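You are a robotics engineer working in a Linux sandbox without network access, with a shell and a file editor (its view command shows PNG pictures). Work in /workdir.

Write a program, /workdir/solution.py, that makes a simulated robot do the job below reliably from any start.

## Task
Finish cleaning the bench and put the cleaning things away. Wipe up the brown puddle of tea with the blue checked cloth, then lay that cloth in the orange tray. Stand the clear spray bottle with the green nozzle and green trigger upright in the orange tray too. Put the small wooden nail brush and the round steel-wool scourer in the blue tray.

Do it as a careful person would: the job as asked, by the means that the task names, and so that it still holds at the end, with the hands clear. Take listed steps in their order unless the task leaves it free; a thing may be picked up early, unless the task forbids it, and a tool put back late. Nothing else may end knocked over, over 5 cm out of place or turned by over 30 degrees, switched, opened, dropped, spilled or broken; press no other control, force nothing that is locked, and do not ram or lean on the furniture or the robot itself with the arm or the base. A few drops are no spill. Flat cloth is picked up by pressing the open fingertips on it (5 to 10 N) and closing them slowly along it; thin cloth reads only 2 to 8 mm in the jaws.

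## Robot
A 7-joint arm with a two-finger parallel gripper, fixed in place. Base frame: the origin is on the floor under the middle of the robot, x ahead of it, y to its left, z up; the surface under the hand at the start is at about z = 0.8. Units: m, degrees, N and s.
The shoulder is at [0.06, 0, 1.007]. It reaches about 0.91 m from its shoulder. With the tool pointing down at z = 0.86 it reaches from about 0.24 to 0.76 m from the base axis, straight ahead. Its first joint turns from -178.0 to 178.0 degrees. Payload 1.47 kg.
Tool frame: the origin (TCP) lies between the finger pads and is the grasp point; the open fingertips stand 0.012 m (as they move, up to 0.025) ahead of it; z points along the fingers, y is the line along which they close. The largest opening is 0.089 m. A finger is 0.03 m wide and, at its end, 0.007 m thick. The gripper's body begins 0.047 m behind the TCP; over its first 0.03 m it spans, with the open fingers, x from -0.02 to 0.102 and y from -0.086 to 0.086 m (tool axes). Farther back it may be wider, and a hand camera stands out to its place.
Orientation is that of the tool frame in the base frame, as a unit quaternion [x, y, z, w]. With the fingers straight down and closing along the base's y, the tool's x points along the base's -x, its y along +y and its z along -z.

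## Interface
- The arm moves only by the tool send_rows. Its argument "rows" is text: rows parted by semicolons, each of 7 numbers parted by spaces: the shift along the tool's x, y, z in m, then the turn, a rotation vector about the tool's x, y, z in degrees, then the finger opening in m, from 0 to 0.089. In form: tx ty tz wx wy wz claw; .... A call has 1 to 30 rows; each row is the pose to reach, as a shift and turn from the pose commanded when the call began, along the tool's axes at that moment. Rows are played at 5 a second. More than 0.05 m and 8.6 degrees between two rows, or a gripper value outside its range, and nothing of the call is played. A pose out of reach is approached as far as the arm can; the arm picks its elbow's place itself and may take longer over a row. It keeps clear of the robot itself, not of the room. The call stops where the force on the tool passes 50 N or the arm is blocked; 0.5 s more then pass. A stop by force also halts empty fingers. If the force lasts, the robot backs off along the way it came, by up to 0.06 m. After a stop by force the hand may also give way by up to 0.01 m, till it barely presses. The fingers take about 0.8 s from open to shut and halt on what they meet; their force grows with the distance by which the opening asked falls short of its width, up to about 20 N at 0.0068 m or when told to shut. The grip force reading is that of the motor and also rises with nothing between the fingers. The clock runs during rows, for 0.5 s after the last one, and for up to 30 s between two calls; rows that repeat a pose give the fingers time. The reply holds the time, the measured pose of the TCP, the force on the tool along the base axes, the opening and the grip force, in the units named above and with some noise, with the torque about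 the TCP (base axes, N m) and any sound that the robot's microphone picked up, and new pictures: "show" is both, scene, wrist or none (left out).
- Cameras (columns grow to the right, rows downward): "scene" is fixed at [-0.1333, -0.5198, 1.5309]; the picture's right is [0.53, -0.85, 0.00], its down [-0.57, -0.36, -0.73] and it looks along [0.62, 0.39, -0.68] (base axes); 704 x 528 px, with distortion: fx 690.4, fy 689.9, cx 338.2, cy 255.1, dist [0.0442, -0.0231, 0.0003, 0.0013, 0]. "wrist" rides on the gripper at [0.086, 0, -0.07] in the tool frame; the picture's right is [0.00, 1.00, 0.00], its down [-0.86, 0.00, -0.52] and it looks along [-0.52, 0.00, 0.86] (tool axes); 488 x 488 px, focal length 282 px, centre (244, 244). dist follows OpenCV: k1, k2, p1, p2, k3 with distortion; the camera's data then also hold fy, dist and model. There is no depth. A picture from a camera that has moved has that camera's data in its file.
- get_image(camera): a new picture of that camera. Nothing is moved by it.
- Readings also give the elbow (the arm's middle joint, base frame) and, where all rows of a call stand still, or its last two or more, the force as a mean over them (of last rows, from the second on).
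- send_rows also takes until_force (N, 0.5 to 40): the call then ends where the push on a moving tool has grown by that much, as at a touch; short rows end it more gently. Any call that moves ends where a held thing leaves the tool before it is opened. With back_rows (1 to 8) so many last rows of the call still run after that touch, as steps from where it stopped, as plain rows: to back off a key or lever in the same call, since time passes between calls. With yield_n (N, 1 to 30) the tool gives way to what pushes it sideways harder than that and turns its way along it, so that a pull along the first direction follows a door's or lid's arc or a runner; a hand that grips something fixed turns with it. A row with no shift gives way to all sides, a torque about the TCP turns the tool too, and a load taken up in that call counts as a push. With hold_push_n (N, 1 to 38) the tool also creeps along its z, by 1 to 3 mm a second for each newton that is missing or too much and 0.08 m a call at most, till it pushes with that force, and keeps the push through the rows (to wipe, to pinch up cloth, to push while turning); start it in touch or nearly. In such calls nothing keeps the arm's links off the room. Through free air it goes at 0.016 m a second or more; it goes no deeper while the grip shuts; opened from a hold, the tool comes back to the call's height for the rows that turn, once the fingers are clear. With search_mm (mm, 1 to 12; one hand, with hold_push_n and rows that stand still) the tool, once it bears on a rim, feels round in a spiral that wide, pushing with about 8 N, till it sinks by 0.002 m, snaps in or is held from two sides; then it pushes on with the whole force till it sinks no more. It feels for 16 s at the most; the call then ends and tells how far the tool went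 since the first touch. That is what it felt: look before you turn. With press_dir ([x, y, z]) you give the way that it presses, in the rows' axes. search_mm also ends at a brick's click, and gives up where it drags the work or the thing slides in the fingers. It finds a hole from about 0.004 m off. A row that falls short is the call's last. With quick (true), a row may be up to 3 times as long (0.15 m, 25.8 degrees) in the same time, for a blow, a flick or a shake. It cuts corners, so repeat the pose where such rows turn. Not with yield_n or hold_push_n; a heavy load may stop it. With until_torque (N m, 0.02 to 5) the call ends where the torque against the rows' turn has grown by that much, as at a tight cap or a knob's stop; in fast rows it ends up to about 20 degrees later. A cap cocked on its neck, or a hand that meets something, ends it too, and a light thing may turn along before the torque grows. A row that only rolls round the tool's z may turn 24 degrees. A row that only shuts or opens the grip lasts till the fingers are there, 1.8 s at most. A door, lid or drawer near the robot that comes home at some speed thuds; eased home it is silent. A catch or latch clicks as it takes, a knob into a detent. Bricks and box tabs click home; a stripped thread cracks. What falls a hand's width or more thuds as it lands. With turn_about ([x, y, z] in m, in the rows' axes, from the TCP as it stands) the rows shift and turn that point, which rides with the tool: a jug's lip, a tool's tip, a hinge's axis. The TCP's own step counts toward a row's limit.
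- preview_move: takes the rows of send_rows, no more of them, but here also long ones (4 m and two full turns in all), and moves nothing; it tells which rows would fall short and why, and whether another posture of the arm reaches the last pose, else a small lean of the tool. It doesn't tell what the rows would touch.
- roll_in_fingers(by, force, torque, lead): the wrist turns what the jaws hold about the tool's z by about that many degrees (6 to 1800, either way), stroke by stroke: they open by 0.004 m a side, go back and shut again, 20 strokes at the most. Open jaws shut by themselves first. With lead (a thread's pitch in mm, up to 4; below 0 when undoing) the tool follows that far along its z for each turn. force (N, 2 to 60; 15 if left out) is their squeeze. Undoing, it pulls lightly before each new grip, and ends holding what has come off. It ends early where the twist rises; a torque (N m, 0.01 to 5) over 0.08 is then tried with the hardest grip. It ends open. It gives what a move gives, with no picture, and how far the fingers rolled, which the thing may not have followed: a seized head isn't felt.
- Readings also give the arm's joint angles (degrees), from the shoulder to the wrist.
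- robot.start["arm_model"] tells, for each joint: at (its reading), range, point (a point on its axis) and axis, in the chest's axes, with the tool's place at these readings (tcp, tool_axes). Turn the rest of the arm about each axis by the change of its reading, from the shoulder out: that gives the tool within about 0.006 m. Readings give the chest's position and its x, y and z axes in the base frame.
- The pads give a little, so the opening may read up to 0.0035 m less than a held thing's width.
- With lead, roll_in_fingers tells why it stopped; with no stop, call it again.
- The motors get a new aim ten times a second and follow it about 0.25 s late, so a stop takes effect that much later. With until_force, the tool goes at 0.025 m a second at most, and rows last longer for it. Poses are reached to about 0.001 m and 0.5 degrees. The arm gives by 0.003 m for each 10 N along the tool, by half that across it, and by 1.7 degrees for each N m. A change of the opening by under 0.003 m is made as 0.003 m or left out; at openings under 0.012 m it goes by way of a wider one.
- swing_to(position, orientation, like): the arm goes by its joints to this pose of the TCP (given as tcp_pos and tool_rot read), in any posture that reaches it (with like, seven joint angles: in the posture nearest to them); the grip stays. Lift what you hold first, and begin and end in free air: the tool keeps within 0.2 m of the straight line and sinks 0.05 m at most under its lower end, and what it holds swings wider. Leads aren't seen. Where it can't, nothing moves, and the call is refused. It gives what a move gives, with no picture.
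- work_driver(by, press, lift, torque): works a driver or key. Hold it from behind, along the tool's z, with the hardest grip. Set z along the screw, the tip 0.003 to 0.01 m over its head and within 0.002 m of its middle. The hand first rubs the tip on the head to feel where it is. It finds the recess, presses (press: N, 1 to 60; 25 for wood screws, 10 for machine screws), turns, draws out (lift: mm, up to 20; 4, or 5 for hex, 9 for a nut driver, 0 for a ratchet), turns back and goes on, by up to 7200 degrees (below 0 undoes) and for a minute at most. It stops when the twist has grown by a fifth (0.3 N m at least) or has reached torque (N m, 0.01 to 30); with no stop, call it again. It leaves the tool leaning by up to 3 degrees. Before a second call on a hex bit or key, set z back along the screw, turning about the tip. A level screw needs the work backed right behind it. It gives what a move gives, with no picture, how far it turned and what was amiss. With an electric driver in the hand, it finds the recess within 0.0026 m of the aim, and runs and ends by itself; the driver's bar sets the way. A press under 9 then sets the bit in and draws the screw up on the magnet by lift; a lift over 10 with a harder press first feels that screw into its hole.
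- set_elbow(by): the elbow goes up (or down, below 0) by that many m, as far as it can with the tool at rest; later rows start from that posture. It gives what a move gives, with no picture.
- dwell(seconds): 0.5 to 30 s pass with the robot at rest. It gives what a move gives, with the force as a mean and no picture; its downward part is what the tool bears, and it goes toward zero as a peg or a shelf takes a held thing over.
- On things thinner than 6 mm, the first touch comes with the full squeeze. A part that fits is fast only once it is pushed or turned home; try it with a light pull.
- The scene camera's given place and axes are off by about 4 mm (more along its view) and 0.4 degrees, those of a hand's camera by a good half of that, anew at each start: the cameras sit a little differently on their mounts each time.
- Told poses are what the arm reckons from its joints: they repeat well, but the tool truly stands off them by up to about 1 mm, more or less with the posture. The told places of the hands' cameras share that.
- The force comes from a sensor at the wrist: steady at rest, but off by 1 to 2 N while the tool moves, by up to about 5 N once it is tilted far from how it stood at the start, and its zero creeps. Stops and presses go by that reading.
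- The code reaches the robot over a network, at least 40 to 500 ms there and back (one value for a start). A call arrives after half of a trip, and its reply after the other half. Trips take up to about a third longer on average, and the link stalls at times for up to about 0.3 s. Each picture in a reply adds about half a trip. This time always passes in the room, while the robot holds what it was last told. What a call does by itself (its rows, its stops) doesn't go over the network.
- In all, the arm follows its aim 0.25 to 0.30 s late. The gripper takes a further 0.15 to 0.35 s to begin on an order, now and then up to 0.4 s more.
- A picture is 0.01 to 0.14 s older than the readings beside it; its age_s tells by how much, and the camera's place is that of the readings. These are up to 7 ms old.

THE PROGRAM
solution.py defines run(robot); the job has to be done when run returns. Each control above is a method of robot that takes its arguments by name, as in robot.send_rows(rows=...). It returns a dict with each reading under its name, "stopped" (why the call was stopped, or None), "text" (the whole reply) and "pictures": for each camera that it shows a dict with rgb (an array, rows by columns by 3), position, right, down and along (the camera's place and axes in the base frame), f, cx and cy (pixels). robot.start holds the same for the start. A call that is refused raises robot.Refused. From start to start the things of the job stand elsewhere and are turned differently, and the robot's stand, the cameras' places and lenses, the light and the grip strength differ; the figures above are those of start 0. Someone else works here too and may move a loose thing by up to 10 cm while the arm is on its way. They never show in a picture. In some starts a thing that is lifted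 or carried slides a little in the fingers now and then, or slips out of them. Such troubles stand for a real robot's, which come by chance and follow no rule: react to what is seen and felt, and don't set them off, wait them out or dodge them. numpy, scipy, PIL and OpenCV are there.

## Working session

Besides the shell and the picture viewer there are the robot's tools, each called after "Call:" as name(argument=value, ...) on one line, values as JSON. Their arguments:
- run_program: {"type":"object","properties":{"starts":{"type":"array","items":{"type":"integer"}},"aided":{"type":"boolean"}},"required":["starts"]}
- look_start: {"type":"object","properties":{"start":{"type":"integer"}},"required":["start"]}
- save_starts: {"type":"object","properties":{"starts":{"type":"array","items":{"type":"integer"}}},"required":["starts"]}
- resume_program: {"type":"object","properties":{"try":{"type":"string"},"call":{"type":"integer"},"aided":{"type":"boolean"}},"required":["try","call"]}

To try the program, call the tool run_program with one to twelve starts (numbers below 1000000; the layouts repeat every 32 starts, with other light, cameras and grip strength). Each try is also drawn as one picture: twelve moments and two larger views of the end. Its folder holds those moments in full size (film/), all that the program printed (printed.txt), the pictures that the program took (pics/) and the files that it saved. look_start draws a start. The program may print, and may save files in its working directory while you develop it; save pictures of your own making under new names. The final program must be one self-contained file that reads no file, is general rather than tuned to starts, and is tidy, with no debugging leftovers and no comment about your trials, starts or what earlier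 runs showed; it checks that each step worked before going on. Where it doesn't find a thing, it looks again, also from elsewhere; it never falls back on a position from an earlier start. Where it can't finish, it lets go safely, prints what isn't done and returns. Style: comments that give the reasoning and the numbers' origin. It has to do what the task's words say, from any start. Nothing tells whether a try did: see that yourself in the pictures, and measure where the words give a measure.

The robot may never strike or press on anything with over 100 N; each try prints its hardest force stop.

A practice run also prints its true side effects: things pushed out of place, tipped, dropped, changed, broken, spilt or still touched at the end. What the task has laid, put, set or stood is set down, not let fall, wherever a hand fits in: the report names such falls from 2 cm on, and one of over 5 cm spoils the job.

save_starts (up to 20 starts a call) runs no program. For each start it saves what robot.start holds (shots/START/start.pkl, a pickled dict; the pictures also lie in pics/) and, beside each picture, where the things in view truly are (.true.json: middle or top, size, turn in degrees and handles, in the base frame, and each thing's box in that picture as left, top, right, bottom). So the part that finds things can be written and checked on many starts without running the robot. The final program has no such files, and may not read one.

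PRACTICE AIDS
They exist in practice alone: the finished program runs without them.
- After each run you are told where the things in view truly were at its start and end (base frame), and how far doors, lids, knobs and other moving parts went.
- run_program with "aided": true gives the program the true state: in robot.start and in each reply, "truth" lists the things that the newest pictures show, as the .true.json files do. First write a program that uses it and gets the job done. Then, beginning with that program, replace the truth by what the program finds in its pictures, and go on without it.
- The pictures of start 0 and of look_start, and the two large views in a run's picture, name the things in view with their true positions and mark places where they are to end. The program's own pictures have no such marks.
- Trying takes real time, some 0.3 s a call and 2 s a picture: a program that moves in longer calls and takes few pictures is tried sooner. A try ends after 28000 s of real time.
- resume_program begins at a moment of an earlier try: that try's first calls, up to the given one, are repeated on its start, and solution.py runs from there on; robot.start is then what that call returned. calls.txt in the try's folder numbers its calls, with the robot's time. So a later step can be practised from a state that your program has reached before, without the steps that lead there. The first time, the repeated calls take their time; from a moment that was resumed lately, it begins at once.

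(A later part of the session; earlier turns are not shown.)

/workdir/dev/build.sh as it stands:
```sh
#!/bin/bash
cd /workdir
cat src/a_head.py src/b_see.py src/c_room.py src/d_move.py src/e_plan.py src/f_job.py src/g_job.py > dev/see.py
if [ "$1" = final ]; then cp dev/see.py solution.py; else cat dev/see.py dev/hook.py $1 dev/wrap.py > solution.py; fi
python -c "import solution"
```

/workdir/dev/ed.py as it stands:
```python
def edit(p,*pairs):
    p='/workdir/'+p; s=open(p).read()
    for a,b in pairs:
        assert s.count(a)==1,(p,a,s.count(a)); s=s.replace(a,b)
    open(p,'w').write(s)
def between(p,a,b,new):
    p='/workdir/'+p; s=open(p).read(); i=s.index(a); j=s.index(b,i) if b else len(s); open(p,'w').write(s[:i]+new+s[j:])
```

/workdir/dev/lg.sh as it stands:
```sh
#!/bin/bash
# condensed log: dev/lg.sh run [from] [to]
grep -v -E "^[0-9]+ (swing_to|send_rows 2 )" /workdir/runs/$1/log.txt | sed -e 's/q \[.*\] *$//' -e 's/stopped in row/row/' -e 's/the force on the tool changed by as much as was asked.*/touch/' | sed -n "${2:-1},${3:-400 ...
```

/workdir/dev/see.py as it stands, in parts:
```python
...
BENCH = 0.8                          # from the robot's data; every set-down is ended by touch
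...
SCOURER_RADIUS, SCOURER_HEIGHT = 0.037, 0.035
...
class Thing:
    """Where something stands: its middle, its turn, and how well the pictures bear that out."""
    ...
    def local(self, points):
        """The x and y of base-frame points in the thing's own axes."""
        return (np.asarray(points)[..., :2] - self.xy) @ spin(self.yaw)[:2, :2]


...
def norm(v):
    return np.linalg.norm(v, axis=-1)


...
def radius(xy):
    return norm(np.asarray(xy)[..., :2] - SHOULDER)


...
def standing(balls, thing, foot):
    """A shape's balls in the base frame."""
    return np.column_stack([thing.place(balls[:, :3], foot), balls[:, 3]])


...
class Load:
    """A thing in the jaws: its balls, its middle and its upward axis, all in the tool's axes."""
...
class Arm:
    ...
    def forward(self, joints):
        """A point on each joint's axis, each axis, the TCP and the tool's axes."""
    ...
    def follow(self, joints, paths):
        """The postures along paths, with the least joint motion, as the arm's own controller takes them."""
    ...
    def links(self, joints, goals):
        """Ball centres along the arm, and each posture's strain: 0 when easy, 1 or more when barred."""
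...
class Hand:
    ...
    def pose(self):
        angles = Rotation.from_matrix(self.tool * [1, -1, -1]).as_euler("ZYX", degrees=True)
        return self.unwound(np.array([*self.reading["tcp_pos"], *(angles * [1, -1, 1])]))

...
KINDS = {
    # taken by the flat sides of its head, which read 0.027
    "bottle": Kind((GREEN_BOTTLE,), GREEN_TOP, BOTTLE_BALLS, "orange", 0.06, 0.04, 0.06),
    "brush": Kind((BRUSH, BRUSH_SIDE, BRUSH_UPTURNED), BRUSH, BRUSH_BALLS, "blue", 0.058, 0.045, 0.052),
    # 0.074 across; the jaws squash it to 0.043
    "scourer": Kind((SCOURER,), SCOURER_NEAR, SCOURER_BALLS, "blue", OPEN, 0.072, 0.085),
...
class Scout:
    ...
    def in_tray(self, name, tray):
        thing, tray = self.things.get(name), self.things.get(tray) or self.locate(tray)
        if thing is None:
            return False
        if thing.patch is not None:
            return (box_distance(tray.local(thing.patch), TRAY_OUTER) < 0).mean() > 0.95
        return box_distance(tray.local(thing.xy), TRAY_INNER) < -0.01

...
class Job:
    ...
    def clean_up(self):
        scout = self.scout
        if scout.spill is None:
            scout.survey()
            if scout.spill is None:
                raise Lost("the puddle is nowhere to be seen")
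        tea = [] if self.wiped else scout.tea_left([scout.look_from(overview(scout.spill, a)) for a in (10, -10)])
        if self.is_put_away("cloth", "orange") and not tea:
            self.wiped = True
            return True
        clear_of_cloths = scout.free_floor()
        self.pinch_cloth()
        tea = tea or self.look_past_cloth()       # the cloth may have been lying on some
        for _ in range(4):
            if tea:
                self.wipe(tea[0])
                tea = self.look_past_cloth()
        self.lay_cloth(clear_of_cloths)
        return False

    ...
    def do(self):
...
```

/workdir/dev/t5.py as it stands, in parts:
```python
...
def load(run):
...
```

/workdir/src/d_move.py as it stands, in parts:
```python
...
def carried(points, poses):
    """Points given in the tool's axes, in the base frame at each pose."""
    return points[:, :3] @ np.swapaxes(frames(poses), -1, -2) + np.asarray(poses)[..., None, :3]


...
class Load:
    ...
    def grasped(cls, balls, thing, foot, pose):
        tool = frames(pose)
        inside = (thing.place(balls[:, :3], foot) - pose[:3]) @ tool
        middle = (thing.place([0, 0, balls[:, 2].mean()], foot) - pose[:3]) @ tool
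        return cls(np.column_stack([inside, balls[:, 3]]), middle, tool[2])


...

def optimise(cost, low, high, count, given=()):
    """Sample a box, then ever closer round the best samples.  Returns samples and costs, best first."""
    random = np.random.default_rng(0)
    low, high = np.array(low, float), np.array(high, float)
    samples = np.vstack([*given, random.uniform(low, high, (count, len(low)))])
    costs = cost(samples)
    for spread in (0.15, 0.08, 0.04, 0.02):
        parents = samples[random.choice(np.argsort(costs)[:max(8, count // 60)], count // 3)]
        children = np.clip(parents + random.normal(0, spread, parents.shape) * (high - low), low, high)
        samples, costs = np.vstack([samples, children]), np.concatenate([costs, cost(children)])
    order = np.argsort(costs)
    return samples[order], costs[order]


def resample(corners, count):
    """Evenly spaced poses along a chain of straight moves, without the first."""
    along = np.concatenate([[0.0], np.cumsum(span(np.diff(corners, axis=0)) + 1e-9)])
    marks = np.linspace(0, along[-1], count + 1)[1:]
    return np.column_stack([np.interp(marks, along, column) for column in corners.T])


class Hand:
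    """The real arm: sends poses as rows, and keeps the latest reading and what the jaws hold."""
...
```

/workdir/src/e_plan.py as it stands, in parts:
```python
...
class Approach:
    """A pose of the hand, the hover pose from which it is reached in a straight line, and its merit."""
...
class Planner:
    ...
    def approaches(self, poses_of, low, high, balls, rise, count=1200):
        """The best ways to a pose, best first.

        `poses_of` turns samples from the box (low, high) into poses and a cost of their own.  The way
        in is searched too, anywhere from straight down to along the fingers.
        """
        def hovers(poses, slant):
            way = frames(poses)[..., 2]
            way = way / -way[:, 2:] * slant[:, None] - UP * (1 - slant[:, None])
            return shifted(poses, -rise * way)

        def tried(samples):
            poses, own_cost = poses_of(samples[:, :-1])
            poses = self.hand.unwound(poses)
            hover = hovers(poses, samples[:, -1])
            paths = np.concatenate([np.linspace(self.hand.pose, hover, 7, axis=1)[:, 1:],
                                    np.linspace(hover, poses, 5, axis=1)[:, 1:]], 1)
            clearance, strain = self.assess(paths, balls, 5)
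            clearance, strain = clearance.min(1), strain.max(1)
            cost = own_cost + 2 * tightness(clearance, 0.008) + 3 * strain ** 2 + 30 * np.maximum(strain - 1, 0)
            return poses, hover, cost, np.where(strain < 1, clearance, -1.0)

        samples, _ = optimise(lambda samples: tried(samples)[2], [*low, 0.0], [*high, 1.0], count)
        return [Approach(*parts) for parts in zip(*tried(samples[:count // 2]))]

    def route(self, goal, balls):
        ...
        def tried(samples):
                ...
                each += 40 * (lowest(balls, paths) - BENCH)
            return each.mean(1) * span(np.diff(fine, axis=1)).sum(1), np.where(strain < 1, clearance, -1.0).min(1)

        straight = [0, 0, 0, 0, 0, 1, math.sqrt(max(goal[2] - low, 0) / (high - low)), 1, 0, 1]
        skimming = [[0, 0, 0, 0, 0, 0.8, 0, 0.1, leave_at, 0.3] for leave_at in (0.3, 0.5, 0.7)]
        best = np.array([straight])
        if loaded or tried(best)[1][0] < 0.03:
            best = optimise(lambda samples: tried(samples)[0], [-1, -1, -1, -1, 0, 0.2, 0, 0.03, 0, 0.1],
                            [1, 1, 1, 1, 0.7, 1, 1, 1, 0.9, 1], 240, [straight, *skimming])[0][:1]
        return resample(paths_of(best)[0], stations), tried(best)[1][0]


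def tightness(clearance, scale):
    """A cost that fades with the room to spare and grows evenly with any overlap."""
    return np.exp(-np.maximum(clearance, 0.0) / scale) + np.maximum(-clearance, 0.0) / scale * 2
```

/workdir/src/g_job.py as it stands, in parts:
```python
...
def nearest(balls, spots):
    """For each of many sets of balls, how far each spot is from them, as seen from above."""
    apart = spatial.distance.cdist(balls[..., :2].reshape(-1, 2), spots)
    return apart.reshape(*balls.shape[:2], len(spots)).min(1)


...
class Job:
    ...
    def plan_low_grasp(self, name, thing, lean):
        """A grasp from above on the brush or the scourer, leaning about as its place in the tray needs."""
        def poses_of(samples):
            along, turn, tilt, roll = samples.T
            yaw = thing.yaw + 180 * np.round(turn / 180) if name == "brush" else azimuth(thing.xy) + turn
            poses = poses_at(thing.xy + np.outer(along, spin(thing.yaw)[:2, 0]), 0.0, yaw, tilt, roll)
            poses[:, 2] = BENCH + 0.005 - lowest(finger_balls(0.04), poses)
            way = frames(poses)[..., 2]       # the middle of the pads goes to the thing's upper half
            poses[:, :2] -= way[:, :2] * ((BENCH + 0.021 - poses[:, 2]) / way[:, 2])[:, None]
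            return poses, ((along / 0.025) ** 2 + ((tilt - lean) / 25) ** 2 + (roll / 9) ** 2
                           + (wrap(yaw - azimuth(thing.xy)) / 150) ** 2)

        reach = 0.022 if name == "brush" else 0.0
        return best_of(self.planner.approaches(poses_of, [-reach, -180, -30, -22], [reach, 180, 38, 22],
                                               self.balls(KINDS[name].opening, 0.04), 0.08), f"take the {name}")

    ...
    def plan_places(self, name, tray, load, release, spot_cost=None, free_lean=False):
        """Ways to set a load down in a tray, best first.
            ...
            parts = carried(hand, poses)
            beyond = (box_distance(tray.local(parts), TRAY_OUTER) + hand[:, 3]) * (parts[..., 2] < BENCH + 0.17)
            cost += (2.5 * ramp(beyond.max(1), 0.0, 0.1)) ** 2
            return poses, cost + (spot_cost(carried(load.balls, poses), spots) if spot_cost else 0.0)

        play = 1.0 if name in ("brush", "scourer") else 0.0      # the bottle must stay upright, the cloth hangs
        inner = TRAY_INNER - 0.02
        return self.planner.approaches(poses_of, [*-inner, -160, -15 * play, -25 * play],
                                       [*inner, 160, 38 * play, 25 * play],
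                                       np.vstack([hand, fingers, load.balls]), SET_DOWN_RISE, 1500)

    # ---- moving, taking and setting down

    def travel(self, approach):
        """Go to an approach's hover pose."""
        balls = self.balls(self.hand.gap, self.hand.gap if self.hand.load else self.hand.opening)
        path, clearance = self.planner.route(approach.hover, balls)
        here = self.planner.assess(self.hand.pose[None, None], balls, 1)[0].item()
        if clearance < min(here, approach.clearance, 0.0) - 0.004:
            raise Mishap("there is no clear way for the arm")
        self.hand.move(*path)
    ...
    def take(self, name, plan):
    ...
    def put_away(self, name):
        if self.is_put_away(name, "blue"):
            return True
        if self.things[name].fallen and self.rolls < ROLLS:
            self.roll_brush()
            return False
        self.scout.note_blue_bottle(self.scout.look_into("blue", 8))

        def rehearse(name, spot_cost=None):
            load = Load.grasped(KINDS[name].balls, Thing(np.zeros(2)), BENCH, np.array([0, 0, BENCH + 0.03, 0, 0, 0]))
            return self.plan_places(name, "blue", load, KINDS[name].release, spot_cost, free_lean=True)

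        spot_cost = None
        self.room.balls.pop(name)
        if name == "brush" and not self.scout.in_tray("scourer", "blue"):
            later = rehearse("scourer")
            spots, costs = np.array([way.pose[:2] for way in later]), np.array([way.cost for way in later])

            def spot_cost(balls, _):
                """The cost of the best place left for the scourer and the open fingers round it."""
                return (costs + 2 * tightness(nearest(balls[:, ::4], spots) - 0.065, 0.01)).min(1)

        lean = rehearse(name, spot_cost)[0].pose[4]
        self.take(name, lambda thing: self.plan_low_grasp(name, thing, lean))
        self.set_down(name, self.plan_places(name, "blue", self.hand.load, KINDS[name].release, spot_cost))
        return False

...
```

```bash
cd /workdir; dev/lg.sh 023_start21 | grep -v "image wrist" | awk '/== put_away brush/{f=1} f' | sed -n 18,75p | cut -c1-170; echo; dev/lg.sh 023_start7 | grep -E "find blue|moved|==|lower" | cut -c1-150
```

```text
139 send_rows 6  t 290.0 p [0.4132, 0.3572, 0.8888] F [-0.6, -0.1, -0.1] gap 0.0343 
== put_away brush
  > route  n15 z 110 130 151 172 193 213 234 255 276 296 317 338 359 379 400 clear 0.050 0.0s
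140 send_rows 16  t 294.0 p [0.4132, 0.3573, 1.1998] F [-0.1, -0.3, 0.4] gap 0.0343 
  > find brush Thing(0.440 0.303 y5 s1.00) 0.1s
  > find brush Thing(0.440 0.303 y5 s1.00) 0.0s
  > find blue Thing(0.537 0.596 y35 s0.92) 0.0s
  > approaches  App([ 0.6    0.609  0.834 53.362 31.321  5.164] hov[0.59  0.588 0.904] cost 2.41 clear 0.003) 1.6s
  > approaches  App([ 0.515  0.509  0.834 74.035  9.713  0.768] hov[0.514 0.5   0.904] cost 6.96 clear -0.004) 1.9s
== take brush
  > find brush Thing(0.440 0.304 y5 s1.00) 0.1s
  > approaches  App([0.439 0.303 0.83  4.999 9.809 0.007] hov[0.434 0.303 0.91 ] cost 0.05 clear 0.060) 0.9s
  > route  n16 z 400 362 323 284 246 207 168 130 clear 0.058 0.0s
156 send_rows 17  t 321.4 p [0.4352, 0.3031, 0.9102] F [-0.5, 0.1, -0.2] gap 0.0585 
  > home_in brush App([0.437 0.3   0.83  4.999 9.809 0.007] hov[0.432 0.3   0.91 ] cost 0.05 clear 0.060) 1.1s
159 send_rows 17 {'until_force': 3.0} t 327.3 p [0.4365, 0.3012, 0.8309] F [-0.6, 0.0, 0.0] gap 0.0585 
== check_place brush
161 send_rows 11  t 331.8 p [0.4362, 0.301, 0.8305] F [-0.3, 0.0, 0.1] gap 0.0357 
162 send_rows 3  t 333.2 p [0.4359, 0.3002, 0.8503] F [-0.3, -0.2, -0.4] gap 0.0357 
  > approaches  App([ 0.514  0.508  0.838 69.894 14.123 -2.305] hov[0.511 0.503 0.908] cost 6.57 clear -0.003) 1.9s
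== set_down brush
  > route  n14 z 51 51 52 52 53 53 54 54 79 105 108 108 108 108 clear -0.000 0.7s
163 send_rows 23  t 341.2 p [0.5108, 0.5032, 0.9069] F [0.2, 0.0, 0.1] gap 0.0357 
  > tray_has_moved blue False 0.1s
165 send_rows 9 {'until_force': 2.0} t 344.3 p [0.5122, 0.5056, 0.873] F [0.2, 0.0, 0.2] gap 0.0357 q [14, 46, 46, 84, -37, 51, -2] STOP row 9: touch
  > lower  0.03542216624310501 0.0s
166 send_rows 4  t 345.9 p [0.5117, 0.5036, 0.9079] F [0.1, -0.3, -0.1] gap 0.0357 
  > route  n10 z 108 108 108 107 107 107 107 107 107 106 clear -0.002 0.5s
167 send_rows 11  t 349.5 p [0.5301, 0.5151, 0.9066] F [0.5, -0.1, 0.6] gap 0.0357 
  > tray_has_moved blue False 0.1s
169 send_rows 10 {'until_force': 2.0} t 353.0 p [0.5301, 0.5189, 0.8633] F [0.6, -0.1, 0.2] gap 0.0357 q [18, 59, 49, 63, -32, 66, -28] STOP row 10: touch
  > lower  0.02698409840756666 0.0s
170 send_rows 9  t 356.2 p [0.5295, 0.5191, 0.8641] F [0.3, -0.1, 0.8] gap 0.0517 
171 send_rows 5  t 358.1 p [0.531, 0.5155, 0.9062] F [0.7, 0.1, 0.6] gap 0.0517 
== put_away brush
  > route  n17 z 117 152 196 244 278 310 342 370 400 clear 0.019 0.4s
172 send_rows 25  t 364.3 p [0.4099, 0.3847, 1.2003] F [0.2, -0.1, 0.8] gap 0.0517 
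  > find brush Thing(0.528 0.527 y82 s1.00) 0.1s
== put_away scourer
  > find scourer Thing(0.667 0.074 y0 s1.00) 0.0s
  > find blue Thing(0.537 0.596 y35 s0.92) 0.0s
  > approaches  App([ 0.601  0.609  0.834 57.36  32.157  4.259] hov[0.598 0.602 0.904] cost 2.39 clear 0.004) 1.7s
== take scourer
  > find scourer Thing(0.665 0.075 y0 s0.98) 0.0s
  > approaches  App([ 0.66   0.07   0.832 42.422 33.3    0.11 ] hov[0.635 0.047 0.912] cost 0.06 clear 0.060) 0.8s
  > route  n15 z 401 380 360 339 318 298 277 256 236 215 194 174 153 132 112 clear 0.060 0.0s
188 send_rows 16  t 394.0 p [0.6358, 0.0467, 0.911] F [0.1, -0.6, 0.7] gap 0.0887 
  > home_in scourer App([ 0.66   0.068  0.832 42.422 33.3    0.11 ] hov[0.635 0.045 0.912] cost 0.06 clear 0.060) 0.9s
191 send_rows 18 {'until_force': 3.0} t 400.1 p [0.6605, 0.0688, 0.8317] F [0.4, -0.2, 0.8] gap 0.0887 
== check_place scourer
193 send_rows 11  t 405.2 p [0.6607, 0.0683, 0.8352] F [-1.6, -1.6, 7.1] gap 0.0432 
194 send_rows 3  t 406.6 p [0.653, 0.0632, 0.848] F [0.2, -0.4, 0.7] gap 0.0432 
  > approaches  App([ 0.599  0.612  0.841 53.919 31.624  5.992] hov[0.597 0.607 0.911] cost 1.02 clear 0.009) 1.6s
== set_down scourer
  > route  n23 z 56 56 56 57 57 62 80 100 110 111 111 111 clear -0.000 0.8s
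195 send_rows 24  t 414.8 p [0.5985, 0.6076, 0.9098] F [0.9, -0.2, 1.1] gap 0.0428 
  > tray_has_moved blue False 0.1s
197 send_rows 9 {'until_force': 2.0} t 418.0 p [0.599, 0.6099, 0.8661] F [1.0, -0.2, 1.1] gap 0.0425 

== clean_up 
== survey 
  > find blue Thing(0.761 0.013 y-90 s0.87) 0.5s
REFUSED swing_to it found no way there; nothing moved
== pinch_cloth 
REFUSED swing_to it found no way there; nothing moved
== check_place cloth
== wipe 
== lay_cloth 
  > tray_has_moved orange False 0.1s
== clean_up 
== stand_bottle 
== take bottle
== check_place bottle
== set_down bottle
  > tray_has_moved orange False 0.1s
  > lower  -0.00026476010761222746 0.0s
== stand_bottle 
== put_away brush
  > find blue Thing(0.764 0.013 y90 s0.89) 0.0s
== take brush
== check_place brush
== set_down brush
  > tray_has_moved blue False 0.1s
  > lower  0.020062071105038326 0.0s
  > tray_has_moved blue False 0.1s
  > lower  0.019913419996723802 0.0s
== put_away brush
== put_away scourer
  > find blue Thing(0.809 0.020 y-77 s0.85) 0.0s
== take scourer
== check_place scourer
== set_down scourer
  > tray_has_moved blue False 0.1s
  > lower  0.004737219101500489 0.0s
== put_away scourer
== clean_up 
== stand_bottle 
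== put_away brush
== put_away scourer
```

```bash
cd /workdir; grep -A22 "== set_down brush" runs/023_start7/log.txt | sed -e 's/q \[.*\] *$//' | cut -c1-190; python - <<'EOF'
import pickle,cv2,numpy as np
C=pickle.load(open('runs/023_start7/calls.pkl','rb'))
import re
L=open('runs/023_start7/log.txt').read()
i=L.index('== set_down brush'); ns=[int(x) for x in re.findall(r'(\d+) image',L[i:])[:3]]
print(ns)
cv2.imwrite('view/m1.png',np.hstack([C[n][2]['pictures']['wrist']['rgb'][...,::-1] for n in ns]))
EOF
```

```text
== set_down brush
  > route  n22 z 51 51 51 51 51 52 69 86 100 105 105 clear 0.014 0.8s
137 send_rows 28  t 260.5 p [0.6647, -0.0808, 0.904] F [-0.9, -0.5, -0.7] gap 0.0361 
138 send_rows 5  t 262.3 p [0.7883, -0.048, 0.9055] F [0.2, 0.1, -0.6] gap 0.0361 
139 image wrist
  > tray_has_moved blue False 0.1s
140 send_rows 10 {'until_force': 2.0} t 265.2 p [0.7924, -0.0469, 0.8601] F [0.0, 0.2, -0.9] gap 0.0361 
141 send_rows 14 {'until_force': 2.0} t 266.5 p [0.7932, -0.0461, 0.8553] F [0.2, 0.0, 0.2] gap 0.0361 q [-20, 56, 26, 60, -12, 56, -50] STOP stopped in row 3: the force on the tool changed 
  > lower  0.020062071105038326 0.0s
142 send_rows 5  t 268.4 p [0.7879, -0.05, 0.9051] F [0.0, 0.2, -0.8] gap 0.0361 
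  > route  n10 z 105 105 105 106 106 106 106 106 106 106 clear 0.033 0.5s
143 send_rows 11  t 271.8 p [0.7916, -0.0371, 0.9056] F [0.1, 0.0, -0.5] gap 0.0361 
144 image wrist
  > tray_has_moved blue False 0.1s
145 send_rows 9 {'until_force': 2.0} t 274.4 p [0.7948, -0.0341, 0.8616] F [-0.1, 0.0, -0.4] gap 0.0361 
146 send_rows 14 {'until_force': 2.0} t 275.9 p [0.7955, -0.0328, 0.856] F [0.3, 0.1, -0.4] gap 0.0361 q [-20, 57, 27, 57, -10, 58, -53] STOP stopped in row 4: the force on the tool changed 
  > lower  0.019913419996723802 0.0s
147 send_rows 9  t 278.5 p [0.7956, -0.0329, 0.8565] F [0.1, 0.0, 0.0] gap 0.0519 
148 send_rows 6  t 280.5 p [0.791, -0.0375, 0.9064] F [0.0, -0.1, 0.0] gap 0.0519 
== put_away brush
  > route  n19 z 112 123 156 208 236 258 280 309 360 400 clear 0.029 0.4s
149 send_rows 26  t 286.8 p [0.5797, -0.027, 1.2011] F [0.3, 0.0, -0.3] gap 0.0519 
150 swing_to   t 288.4 p [0.6594, -0.0258, 1.22] F [0.1, -0.2, 0.1] gap 0.0519 
[139, 144, 152]
```

View /workdir/view/m1.png

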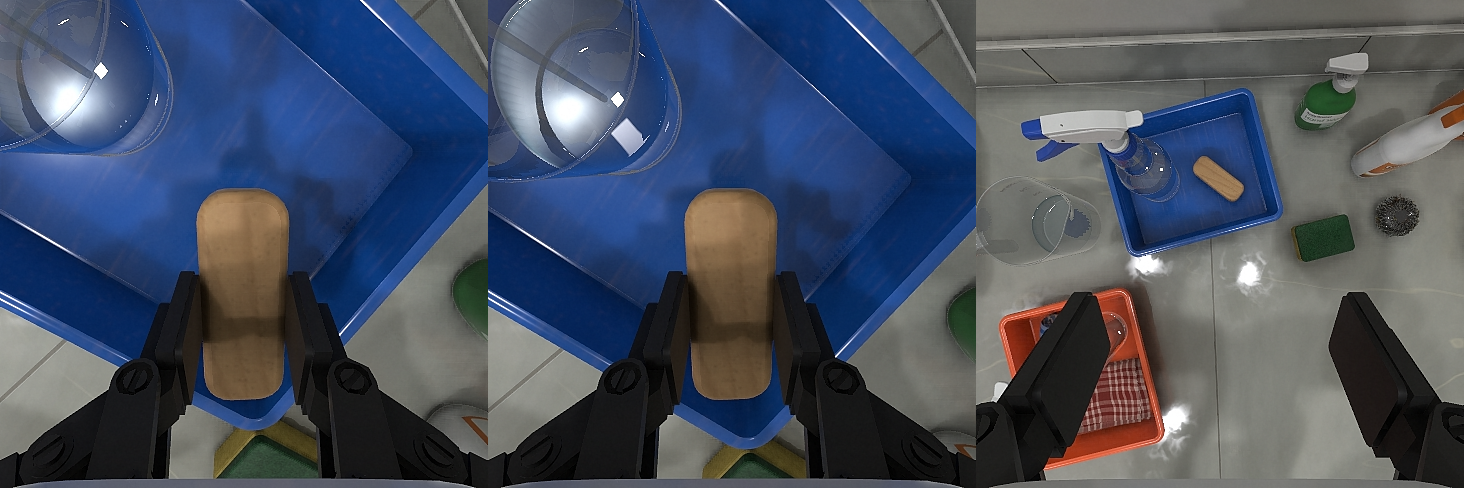

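```bash
cd /workdir; cp dev/see.py dev/see023.py; cat > dev/replay.py <<'EOF'
# replay(run, stop) re-runs the code in module M on recorded replies until call `stop`; returns job
import pickle,sys,numpy as np
sys.path.insert(0,'/workdir/dev')
class Stop(Exception): pass
class Replay:
    class Refused(Exception): pass
    def __init__(s,C,stop): s.C=C; s.start=C[0][2]; s.n=0; s.stop=stop
    def __getattr__(s,name):
        def g(**kw):
            if s.n>=s.stop: raise Stop
            c=s.C[s.n+1]
            if c[0]!=name:
                if name=='swing_to': raise s.Refused('')
                raise RuntimeError('diverged at %d: %s vs %s'%(s.n+1,name,c[0]))
            s.n+=1; return c[2]
        return g
def load(run): return pickle.load(open('/workdir/runs/'+run+'/calls.pkl','rb'))
def replay(M,run,stop):
    r=Replay(load(run),stop); job=M.Job(r)
    try: job.do()
    except Stop: pass
    return job
def save(job,path):
    T=lambda t:dict(t.__dict__)
    pickle.dump(dict(start=job.hand.robot.start,reading=job.hand.reading,opening=job.hand.opening,load=job.hand.load and T(job.hand.load),things={k:T(v) for k,v in job.things.items()},
      balls=job.room.balls,field=job.room.field,corner=job.room.corner,spill=job.scout.spill,ahead=job.scout.ahead),open(path,'wb'))
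def restore(M,path):
    s=pickle.load(open(path,'rb'))
    class R: start=s['start']
    job=M.Job(R); job.hand.reading=s['reading']; job.hand.opening=s['opening']; job.hand.load=s['load'] and M.Load(**s['load'])
    for k,v in s['things'].items(): job.things[k]=M.Thing(**v)
    job.room.trays={k:job.things[k] for k in M.TRAYS}; job.room.balls=s['balls']; job.room.field=s['field']; job.room.corner=s['corner']; job.scout.spill=s['spill']; job.scout.ahead=s['ahead']
    return job
EOF
mkdir -p dev/states; grep -n -A1 "> find blue" runs/023_start{21,28,12,29}/log.txt | cut -c1-110 | head -40; grep -B6 "== take brush" runs/023_start{21,28,12,29}/log.txt | grep image
```

```text
runs/023_start21/log.txt:48:  > find blue Thing(0.534 0.595 y35 s0.89) 0.5s
runs/023_start21/log.txt-49-  > find bottle Thing(0.539 0.029 y136 s0.66) 1.1s
--
runs/023_start21/log.txt:186:  > find blue Thing(0.537 0.596 y35 s0.92) 0.0s
runs/023_start21/log.txt-187-  > approaches  App([  0.583   0.563   0.837 117.365  10.494 -16.387] hov[0.581 0
--
runs/023_start21/log.txt:225:  > find blue Thing(0.537 0.596 y35 s0.92) 0.0s
runs/023_start21/log.txt-226-  > approaches  App([ 0.6    0.609  0.834 53.362 31.321  5.164] hov[0.59  0.588 0
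--
runs/023_start21/log.txt:279:  > find blue Thing(0.537 0.596 y35 s0.92) 0.0s
runs/023_start21/log.txt-280-  > approaches  App([ 0.601  0.609  0.834 57.36  32.157  4.259] hov[0.598 0.602 0
--
runs/023_start28/log.txt:48:  > find blue Thing(0.732 -0.003 y-4 s0.84) 0.5s
runs/023_start28/log.txt-49-  > find bottle Thing(0.300 -0.407 y90 s0.71) 1.1s
--
runs/023_start28/log.txt:184:  > find blue Thing(0.733 -0.002 y-4 s0.79) 0.0s
runs/023_start28/log.txt-185-  > approaches  App([ 0.776 -0.051  0.834 96.335  5.525 -8.382] hov[ 0.766 -0.059
--
runs/023_start28/log.txt:234:  > find blue Thing(0.734 -0.002 y-4 s0.81) 0.0s
runs/023_start28/log.txt-235-  > approaches  App([ 0.777 -0.05   0.834 90.742  7.082 -8.936] hov[ 0.766 -0.059
--
runs/023_start12/log.txt:48:  > find blue Thing(0.726 -0.011 y-10 s0.76) 0.5s
runs/023_start12/log.txt-49-  > find bottle Thing(0.349 -0.412 y90 s0.78) 1.1s
--
runs/023_start12/log.txt:185:  > find blue Thing(0.730 -0.011 y-10 s0.77) 0.0s
runs/023_start12/log.txt-186-  > approaches  App([ 0.681  0.02   0.834 26.238  6.282 -0.298] hov[0.679 0.019 0
--
runs/023_start12/log.txt:233:  > find blue Thing(0.730 -0.011 y-10 s0.77) 0.0s
runs/023_start12/log.txt-234-  > approaches  App([  0.696   0.036   0.834 -84.839   4.317   0.119] hov[0.696 0
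--
runs/023_start29/log.txt:48:  > find blue Thing(0.795 -0.059 y7 s0.78) 0.5s
runs/023_start29/log.txt-49-  > find bottle Thing(0.352 -0.459 y90 s0.78) 1.1s
--
runs/023_start29/log.txt:184:  > find blue Thing(0.796 -0.059 y6 s0.84) 0.0s
runs/023_start29/log.txt-185-  > approaches  App([ 0.739 -0.046  0.834 40.444  2.846  0.258] hov[ 0.738 -0.047
--
runs/023_start29/log.txt:223:  > find blue Thing(0.797 -0.059 y6 s0.85) 0.0s
runs/023_start29/log.txt-224-  > approaches  App([ 0.745 -0.042  0.834 41.235  4.383 -0.162] hov[ 0.743 -0.043
--
runs/023_start29/log.txt:271:  > find blue Thing(0.796 -0.059 y6 s0.84) 0.0s
runs/023_start21/log.txt-128 image wrist
runs/023_start21/log.txt-152 image wrist
runs/023_start28/log.txt-125 image wrist
runs/023_start12/log.txt-126 image wrist
runs/023_start29/log.txt-123 image wrist
runs/023_start29/log.txt-147 image wrist
```

```bash
cd /workdir; cat > /tmp/s.py <<'EOF'
import sys; sys.path.insert(0,'dev')
import replay as R, see023 as M
run,n=sys.argv[1],int(sys.argv[2])
job=R.replay(M,run,n); R.save(job,'dev/states/%s_%d.pkl'%(run,n)); print(run,n,job.hand.pose.round(3),{k:v.xy.round(3) for k,v in job.things.items()}, job.room.balls['blue bottle'][8,:2])
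EOF
nproc; (python /tmp/s.py 023_start21 152 & python /tmp/s.py 023_start28 125 & python /tmp/s.py 023_start12 126 & python /tmp/s.py 023_start29 147 & python /tmp/s.py 023_start21 162 & wait) 2>&1 | grep -v While; sed -n 186,188p runs/023_start21/log.txt; sed -n 185,187p runs/023_start28/log.txt; python - <<'EOF'
import pickle,cv2,numpy as np
C=pickle.load(open('runs/023_start21/calls.pkl','rb'))
cv2.imwrite('view/m1.png',np.hstack([C[n][2]['pictures']['wrist']['rgb'][...,::-1] for n in (152,164,168)]))
EOF
```

```text
2
023_start28 125 [ 0.636  0.078  1.221  7.856 29.961 -0.085] {'orange': array([0.278, 0.256]), 'blue': array([ 0.733, -0.002]), 'bottle': array([0.218, 0.219]), 'brush': array([ 0.454, -0.198]), 'scourer': array([ 0.418, -0.413]), 'cloth': array([0.312, 0.198])} [0.67576267 0.01253483]
023_start12 126 [ 0.632  0.073  1.22   7.278 29.983  0.307] {'orange': array([0.39 , 0.209]), 'blue': array([ 0.73 , -0.011]), 'bottle': array([0.398, 0.137]), 'brush': array([ 0.533, -0.231]), 'scourer': array([ 0.611, -0.382]), 'cloth': array([0.467, 0.212])} [ 0.78723191 -0.03126505]
023_start29 147 [ 0.659  0.036  1.22   3.235 29.915  0.322] {'orange': array([0.393, 0.185]), 'blue': array([ 0.797, -0.059]), 'bottle': array([0.345, 0.136]), 'brush': array([ 0.579, -0.265]), 'scourer': array([ 0.526, -0.445]), 'cloth': array([0.435, 0.123])} [ 0.85733326 -0.06377719]
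023_start21 152 [ 0.366  0.516  1.221 59.157 29.907  0.089] {'orange': array([0.174, 0.506]), 'blue': array([0.537, 0.596]), 'bottle': array([0.238, 0.526]), 'brush': array([0.44 , 0.303]), 'scourer': array([0.667, 0.073]), 'cloth': array([0.169, 0.59 ])} [0.47717878 0.57083495]
023_start21 162 [0.436 0.3   0.85  4.946 9.881 0.033] {'orange': array([0.174, 0.506]), 'blue': array([0.537, 0.596]), 'bottle': array([0.238, 0.526]), 'brush': array([0.438, 0.301]), 'scourer': array([0.667, 0.073]), 'cloth': array([0.169, 0.59 ])} [0.47717878 0.57083495]
  > find blue Thing(0.537 0.596 y35 s0.92) 0.0s
  > approaches  App([  0.583   0.563   0.837 117.365  10.494 -16.387] hov[0.581 0.561 0.907] cost 2.46 clear 0.007) 1.5s
  > approaches  App([ 0.518  0.513  0.834 73.57  15.874 -1.464] hov[0.514 0.503 0.904] cost 7.56 clear -0.004) 1.8s
  > approaches  App([ 0.776 -0.051  0.834 96.335  5.525 -8.382] hov[ 0.766 -0.059  0.904] cost 1.09 clear 0.012) 1.4s
  > approaches  App([ 0.795  0.028  0.837 37.951 27.938 15.128] hov[0.791 0.018 0.907] cost 5.01 clear 0.010) 1.8s
== take brush
```

View /workdir/view/m1.png

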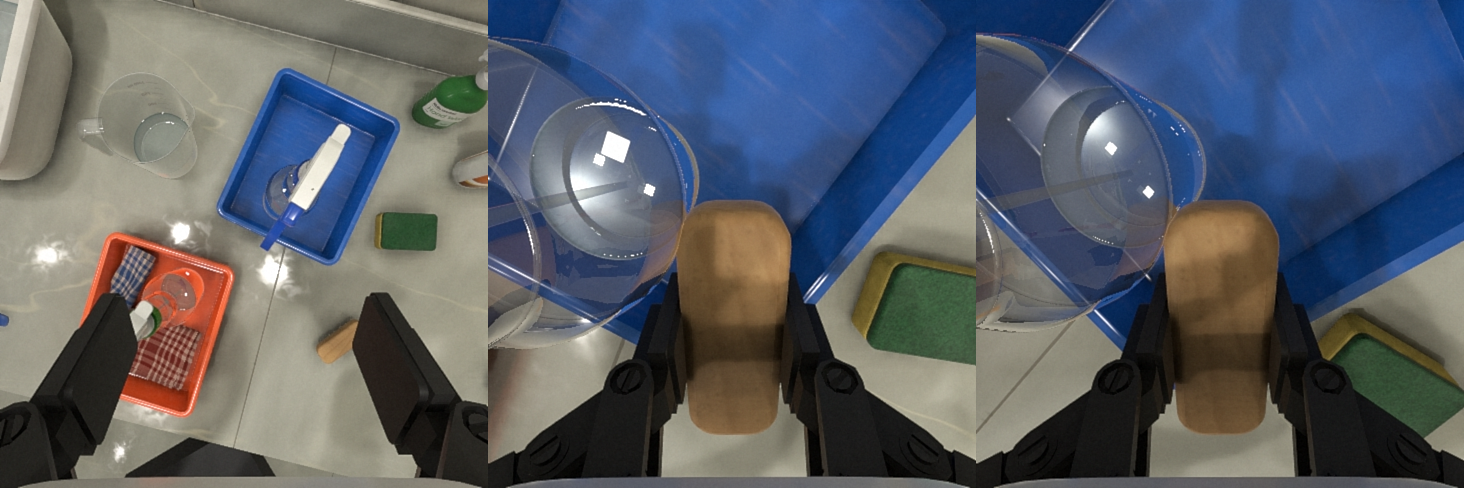

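```bash
cd /workdir; cat > /tmp/e.py <<'EOF'
import sys; sys.path.insert(0,'dev')
from ed import *
between('src/d_move.py','def optimise(','def resample(','''def optimise(cost, low, high, count, given=()):
    """Sample a box, then ever closer round the best samples.  Returns the best samples, best first.

    Only the best of each cell in a grid over the first two axes stays in the race.  That keeps
    second-best regions alive, to be refined and offered too.
    """
    random = np.random.default_rng(0)
    low, high = np.array(low, float), np.array(high, float)
    samples, costs = np.empty((0, len(low))), np.empty(0)
    fresh = np.vstack([*given, random.uniform(low, high, (count, len(low)))])
    for spread in (0.2, 0.15, 0.1, 0.07, 0.04, 0.02, 0.0):
        samples, costs = np.vstack([samples, fresh]), np.concatenate([costs, cost(fresh)])
        order = np.argsort(costs)
        cells = np.floor((samples[order] - low) / (high - low + 1e-9) * 16)[:, :2]
        order = order[np.sort(np.unique(cells, axis=0, return_index=True)[1])]
        samples, costs = samples[order], costs[order]
        parents = samples[(len(samples) * random.random(count // 3) ** 3).astype(int)]      # mostly the better ones
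        fresh = np.clip(parents + random.normal(0, spread, parents.shape) * (high - low), low, high)
    return samples


''')
edit('src/e_plan.py',
('''            cost = own_cost + 2 * tightness(clearance, 0.008) + 3 * strain ** 2 + 30 * np.maximum(strain - 1, 0)
''','''            cost = own_cost + crowding(clearance) + 3 * strain ** 2 + 30 * np.maximum(strain - 1, 0)
'''),
('''        samples, _ = optimise(lambda samples: tried(samples)[2], [*low, 0.0], [*high, 1.0], count)
        return [Approach(*parts) for parts in zip(*tried(samples[:count // 2]))]''',
'''        best = optimise(lambda samples: tried(samples)[2], [*low, 0.0], [*high, 1.0], count)
        return [Approach(*parts) for parts in zip(*tried(best))]'''),
('''[straight, *skimming])[0][:1]''','''[straight, *skimming])[:1]'''),
('''def tightness(clearance, scale):''','''def crowding(clearance):
    """The cost of a clearance: it climbs steeply within the 0.004 m by which things' places are in doubt."""
    return 2 * tightness(clearance, 0.008) + 3 * tightness(clearance, 0.003)


def tightness(clearance, scale):'''))
p='src/g_job.py'
edit(p,('SET_DOWN_RISE, 1500)','SET_DOWN_RISE, 3000)'))
between(p,'        def rehearse(name, spot_cost=None):','        self.take(name, lambda','''        self.room.balls.pop(name)
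        spot_cost = self.room_for_scourer() if name == "brush" and not self.scout.in_tray("scourer", "blue") else None
        lean = self.rehearse(name, spot_cost)[0].pose[4]
''')
edit(p,('''    # ---- moving, taking and setting down
''','''    def rehearse(self, name, spot_cost=None):
        """Ways to set the brush or the scourer in the blue tray, before it has been taken."""
        load = Load.grasped(KINDS[name].balls, Thing(np.zeros(2)), BENCH, np.array([0, 0, BENCH + 0.03, 0, 0, 0]))
        return self.plan_places(name, "blue", load, KINDS[name].release, spot_cost, free_lean=True)

    def room_for_scourer(self):
        """A cost for the brush's places: that of the best place each leaves for the scourer and the fingers."""
        later = self.rehearse("scourer")[:120]
        poses, costs = np.array([way.pose for way in later]), np.array([way.cost for way in later])
        fingers = carried(np.array([(0, side * 0.052, 0.005) for side in (-1, 1)]), poses)[..., :2]

        def spot_cost(balls, _):
            clearance = np.min([nearest(balls, poses[:, :2]) - SCOURER_RADIUS - 0.003,
                                *(nearest(balls, fingers[:, side]) - 0.015 for side in (0, 1))], 0) - 0.009
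            return (costs + crowding(clearance) / 2).min(1)

        return lambda balls, spots: spot_cost(balls[:, ::2], spots)

    # ---- moving, taking and setting down
'''))
EOF
python /tmp/e.py; dev/build.sh; cat > /tmp/p.py <<'EOF'
import sys,time; sys.path.insert(0,'dev')
import replay as R, see as M, numpy as np
np.set_printoptions(precision=3,suppress=True,linewidth=200)
for st in sys.argv[1:]:
    job=R.restore(M,'dev/states/%s.pkl'%st); job.room.balls.pop('brush',None); tray=job.things['blue']
    t=time.time(); sc=job.room_for_scourer(); A=job.rehearse('brush',sc); print(st,'%.1fs'%(time.time()-t),'tray',tray.xy,round(tray.yaw),'bottle',tray.local(job.room.balls['blue bottle'][8,:2]))
    for a in A[:3]: print('  brush',tray.local(a.pose),a.pose[3:],'cost %.2f clear %.3f'%(a.cost,a.clearance))
    a=A[0]; job.room.balls['brush']=M.standing(M.BRUSH_BALLS,M.Thing(a.pose[:2],a.pose[3]),M.TRAY_FLOOR)
    for a in job.rehearse('scourer')[:2]: print('  scour',tray.local(a.pose),a.pose[3:],'cost %.2f clear %.3f'%(a.cost,a.clearance))
EOF
python /tmp/p.py 023_start21_152 023_start28_125 023_start12_126 023_start29_147
```

```text
023_start21_152 7.5s tray [0.537 0.596] 35 bottle [-0.063  0.013]
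  brush [ 0.062 -0.005] [57.455 37.938 14.944] cost 6.53 clear 0.008
  brush [0.06 0.  ] [63.977 38.    12.632] cost 6.75 clear 0.007
  brush [ 0.065 -0.011] [59.615 38.    10.804] cost 6.75 clear 0.006
  scour [-0.017 -0.06 ] [107.117  19.535  -2.274] cost 3.82 clear 0.003
  scour [-0.009 -0.061] [103.788  17.044  -9.809] cost 4.22 clear 0.002
023_start28_125 7.1s tray [ 0.733 -0.002] -4 bottle [-0.059  0.011]
  brush [0.069 0.035] [51.566 35.307  6.415] cost 3.06 clear 0.010
  brush [0.066 0.037] [48.715 34.955  8.738] cost 3.13 clear 0.010
  brush [0.071 0.037] [50.612 36.219  6.667] cost 3.33 clear 0.008
  scour [ 0.022 -0.049] [85.214  6.908 -2.674] cost 1.02 clear 0.011
  scour [ 0.024 -0.049] [85.321  6.187 -4.028] cost 1.08 clear 0.010
023_start12_126 7.1s tray [ 0.73  -0.011] -10 bottle [ 0.06  -0.011]
  brush [-0.04   0.038] [17.476  5.652  2.717] cost 0.82 clear 0.019
  brush [-0.039  0.036] [14.528  2.003  1.755] cost 0.84 clear 0.017
  brush [-0.035  0.039] [13.373  1.841  1.98 ] cost 0.88 clear 0.015
  scour [-0.047 -0.044] [54.865  0.15  -0.126] cost 0.37 clear 0.016
  scour [-0.051 -0.044] [51.252 -0.16   0.712] cost 0.41 clear 0.015
023_start29_147 7.3s tray [ 0.797 -0.059] 6 bottle [ 0.06  -0.012]
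  brush [-0.054  0.043] [27.894 10.407  2.952] cost 1.09 clear 0.013
  brush [-0.055 -0.036] [-31.401   8.624   0.353] cost 1.17 clear 0.018
  brush [-0.057 -0.041] [-28.524  13.682  -0.148] cost 1.18 clear 0.015
  scour [-0.052 -0.032] [-38.212   5.741   0.412] cost 0.29 clear 0.018
  scour [-0.047 -0.033] [-36.092   6.145  -0.462] cost 0.30 clear 0.017
```

```bash
cd /workdir; cat > /tmp/q.py <<'EOF'
import sys,time; sys.path.insert(0,'dev')
import replay as R, see as M, numpy as np
np.set_printoptions(precision=3,suppress=True,linewidth=200)
job=R.restore(M,'dev/states/023_start21_152.pkl'); job.room.balls.pop('brush',None); tray=job.things['blue']
for name in ('scourer','brush'):
    A=job.rehearse(name); seen=[]
    for a in A:
        l=tray.local(a.pose)
        if any(np.linalg.norm(l-s)<0.025 for s in seen) or a.cost>7: continue
        seen.append(l)
        path=np.linspace(job.hand.pose,a.pose,10)[None,1:]; j=job.planner.arm.follow(job.hand.joints,path)[:,-1]; P=job.planner.arm.forward(j)[0][0]
        print(name,l,a.pose[3:],'cost %.2f clear %.3f crowd %.2f'%(a.cost,a.clearance,M.crowding(a.clearance)),'strain %.2f'%job.planner.arm.links(j,a.pose[None])[1][0],'wr %.3f'%np.linalg.norm(P[5]-P[1]),'r %.3f'%M.radius(a.pose))
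EOF
python /tmp/q.py
```

```text
scourer [ 0.018 -0.05 ] [119.545  20.01  -12.061] cost 2.42 clear 0.012 crowd 0.51 strain 0.21 wr 0.625 r 0.768
scourer [ 0.064 -0.019] [57.7   32.919  5.918] cost 3.11 clear 0.005 crowd 1.62 strain 0.36 wr 0.629 r 0.821
scourer [ 0.045 -0.051] [123.558  13.768 -21.855] cost 3.22 clear 0.012 crowd 0.51 strain 0.19 wr 0.624 r 0.795
scourer [-0.009 -0.055] [116.03   26.917  -1.519] cost 4.61 clear 0.006 crowd 1.48 strain 0.32 wr 0.628 r 0.741
scourer [0.068 0.014] [48.965 36.051 22.999] cost 5.56 clear 0.008 crowd 0.88 strain 0.69 wr 0.637 r 0.832
scourer [ 0.039 -0.014] [37.818 21.609 18.249] cost 6.28 clear 0.001 crowd 3.97 strain 0.43 wr 0.630 r 0.798
brush [ 0.062 -0.043] [73.585 29.622 -8.683] cost 2.01 clear 0.009 crowd 0.82 strain 0.10 wr 0.622 r 0.813
brush [ 0.063 -0.012] [61.837 37.64   9.324] cost 2.75 clear 0.008 crowd 0.98 strain 0.18 wr 0.624 r 0.821
brush [ 0.036 -0.041] [117.896  23.105 -16.101] cost 2.88 clear 0.010 crowd 0.73 strain 0.18 wr 0.624 r 0.788
brush [ 0.01  -0.045] [116.79   21.394  -8.961] cost 3.12 clear 0.005 crowd 1.54 strain 0.21 wr 0.625 r 0.762
```

```bash
cd /workdir; sed -i 's/38 \* play/46 * play/; s/\[reach, 180, 38, 22\]/[reach, 180, 46, 22]/' src/g_job.py; dev/build.sh; python /tmp/p.py 023_start21_152 023_start28_125
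```

```text
023_start21_152 7.7s tray [0.537 0.596] 35 bottle [-0.063  0.013]
  brush [ 0.073 -0.018] [115.961  33.324 -24.38 ] cost 8.04 clear 0.008
  brush [ 0.069 -0.016] [119.992  32.973 -25.   ] cost 8.08 clear 0.008
  brush [ 0.072 -0.016] [118.724  32.653 -24.495] cost 8.09 clear 0.009
  scour [-0.009 -0.058] [108.765  15.545  -6.46 ] cost 3.44 clear 0.003
  scour [ 0.004 -0.059] [107.852  19.576 -14.952] cost 3.77 clear 0.005
023_start28_125 7.3s tray [ 0.733 -0.002] -4 bottle [-0.059  0.011]
  brush [0.07  0.026] [45.874 32.569  9.181] cost 3.30 clear 0.008
  brush [0.057 0.032] [36.728 26.791 16.031] cost 3.43 clear 0.011
  brush [0.071 0.028] [50.841 33.383  7.428] cost 3.43 clear 0.007
  scour [ 0.014 -0.052] [82.443 10.773 -1.552] cost 1.49 clear 0.009
  scour [ 0.012 -0.052] [82.178 11.198 -2.463] cost 1.61 clear 0.008
```

```bash
cd /workdir; cat > /tmp/o.py <<'EOF'
import sys,time; sys.path.insert(0,'dev')
import replay as R, see as M, numpy as np
np.set_printoptions(precision=2,suppress=True,linewidth=200)
def make(seed,rounds,frac,de,cells,power):
  def optimise(cost, low, high, count, given=()):
    random = np.random.default_rng(seed)
    low, high = np.array(low, float), np.array(high, float)
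    samples, costs = np.empty((0, len(low))), np.empty(0)
    fresh = np.vstack([*given, random.uniform(low, high, (count//2, len(low)))])
    for spread in np.geomspace(0.25,0.015,rounds):
        samples, costs = np.vstack([samples, fresh]), np.concatenate([costs, cost(fresh)])
        order = np.argsort(costs)
        c = np.floor((samples[order] - low) / (high - low + 1e-9) * cells)[:, :2]
        order = order[np.sort(np.unique(c, axis=0, return_index=True)[1])]
        samples, costs = samples[order], costs[order]
        n=count//frac
        pick=lambda: samples[(len(samples) * random.random(n) ** power).astype(int)]
        parents = pick()
        step=random.normal(0, spread, parents.shape) * (high - low)*random.random((n,1))
        if de: step+= (pick()-pick())*random.random((n,1))*(random.random((n,1))<0.5)
        fresh = np.clip(parents + step, low, high)
    return samples
  return optimise
job=R.restore(M,'dev/states/023_start21_152.pkl'); job.room.balls.pop('brush',None)
sc=job.room_for_scourer()
for cfg in [(7,3,0,16,3),(16,7,0,16,3),(16,7,1,16,3),(16,7,1,10,2),(24,10,1,16,3)]:
    out=[];t=time.time()
    for seed in range(3):
        M.optimise=make(seed,*cfg); out+=[job.rehearse('scourer')[0].cost,job.rehearse('brush',sc)[0].cost]
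    print(cfg,np.array(out[::2]),np.array(out[1::2]),'%.1fs'%((time.time()-t)/6),flush=True)
EOF
python /tmp/o.py
```

```text
(7, 3, 0, 16, 3) [2.62 2.37 2.26] [6.75 7.15 6.93] 3.0s
(16, 7, 0, 16, 3) [2.53 2.25 2.18] [7.29 6.43 6.45] 3.3s
(16, 7, 1, 16, 3) [2.3  2.49 2.34] [8.04 7.09 5.63] 3.3s
(16, 7, 1, 10, 2) [2.42 2.32 2.44] [6.67 7.79 5.95] 3.2s
(24, 10, 1, 16, 3) [2.16 2.2  2.37] [7.93 8.01 6.34] 3.3s
```

```bash
cd /workdir; sed -i 's/\* cells)\[:, :2\]/* cells[0])[:, :cells[1]]/; s/count\/\/2, len/int(count*cells[2]), len/; s/n=count\/\/frac/n=int(count\/frac)/' /tmp/o.py; python - <<'EOF'
s=open('/tmp/o.py').read()
i=s.index('for cfg in'); j=s.index(':\n',i)
s=s[:i]+'for cfg in [(16,7,1,(8,3,0.5),3),(16,7,1,(12,3,0.5),5),(16,3,1,(12,3,1),4),(16,3,0,(12,3,1),4),(16,3,1,(16,2,1),3)]'+s[j:]
s=s.replace('range(3)','range(4)').replace('/6)','/8)')
open('/tmp/o.py','w').write(s)
EOF
python /tmp/o.py
```

```text
(16, 7, 1, (8, 3, 0.5), 3) [2.29 2.34 2.63 2.6 ] [6.98 6.55 5.96 7.86] 3.4s
(16, 7, 1, (12, 3, 0.5), 5) [2.19 2.28 2.4  2.24] [7.21 6.52 6.73 6.03] 3.8s
(16, 3, 1, (12, 3, 1), 4) [2.21 2.33 2.24 2.17] [6.52 5.67 5.95 6.78] 7.8s
(16, 3, 0, (12, 3, 1), 4) [2.4  2.2  2.3  2.32] [5.58 6.91 5.89 5.81] 7.7s
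(16, 3, 1, (16, 2, 1), 3) [2.42 2.35 2.21 2.21] [5.64 5.75 5.6  7.26] 7.0s
```

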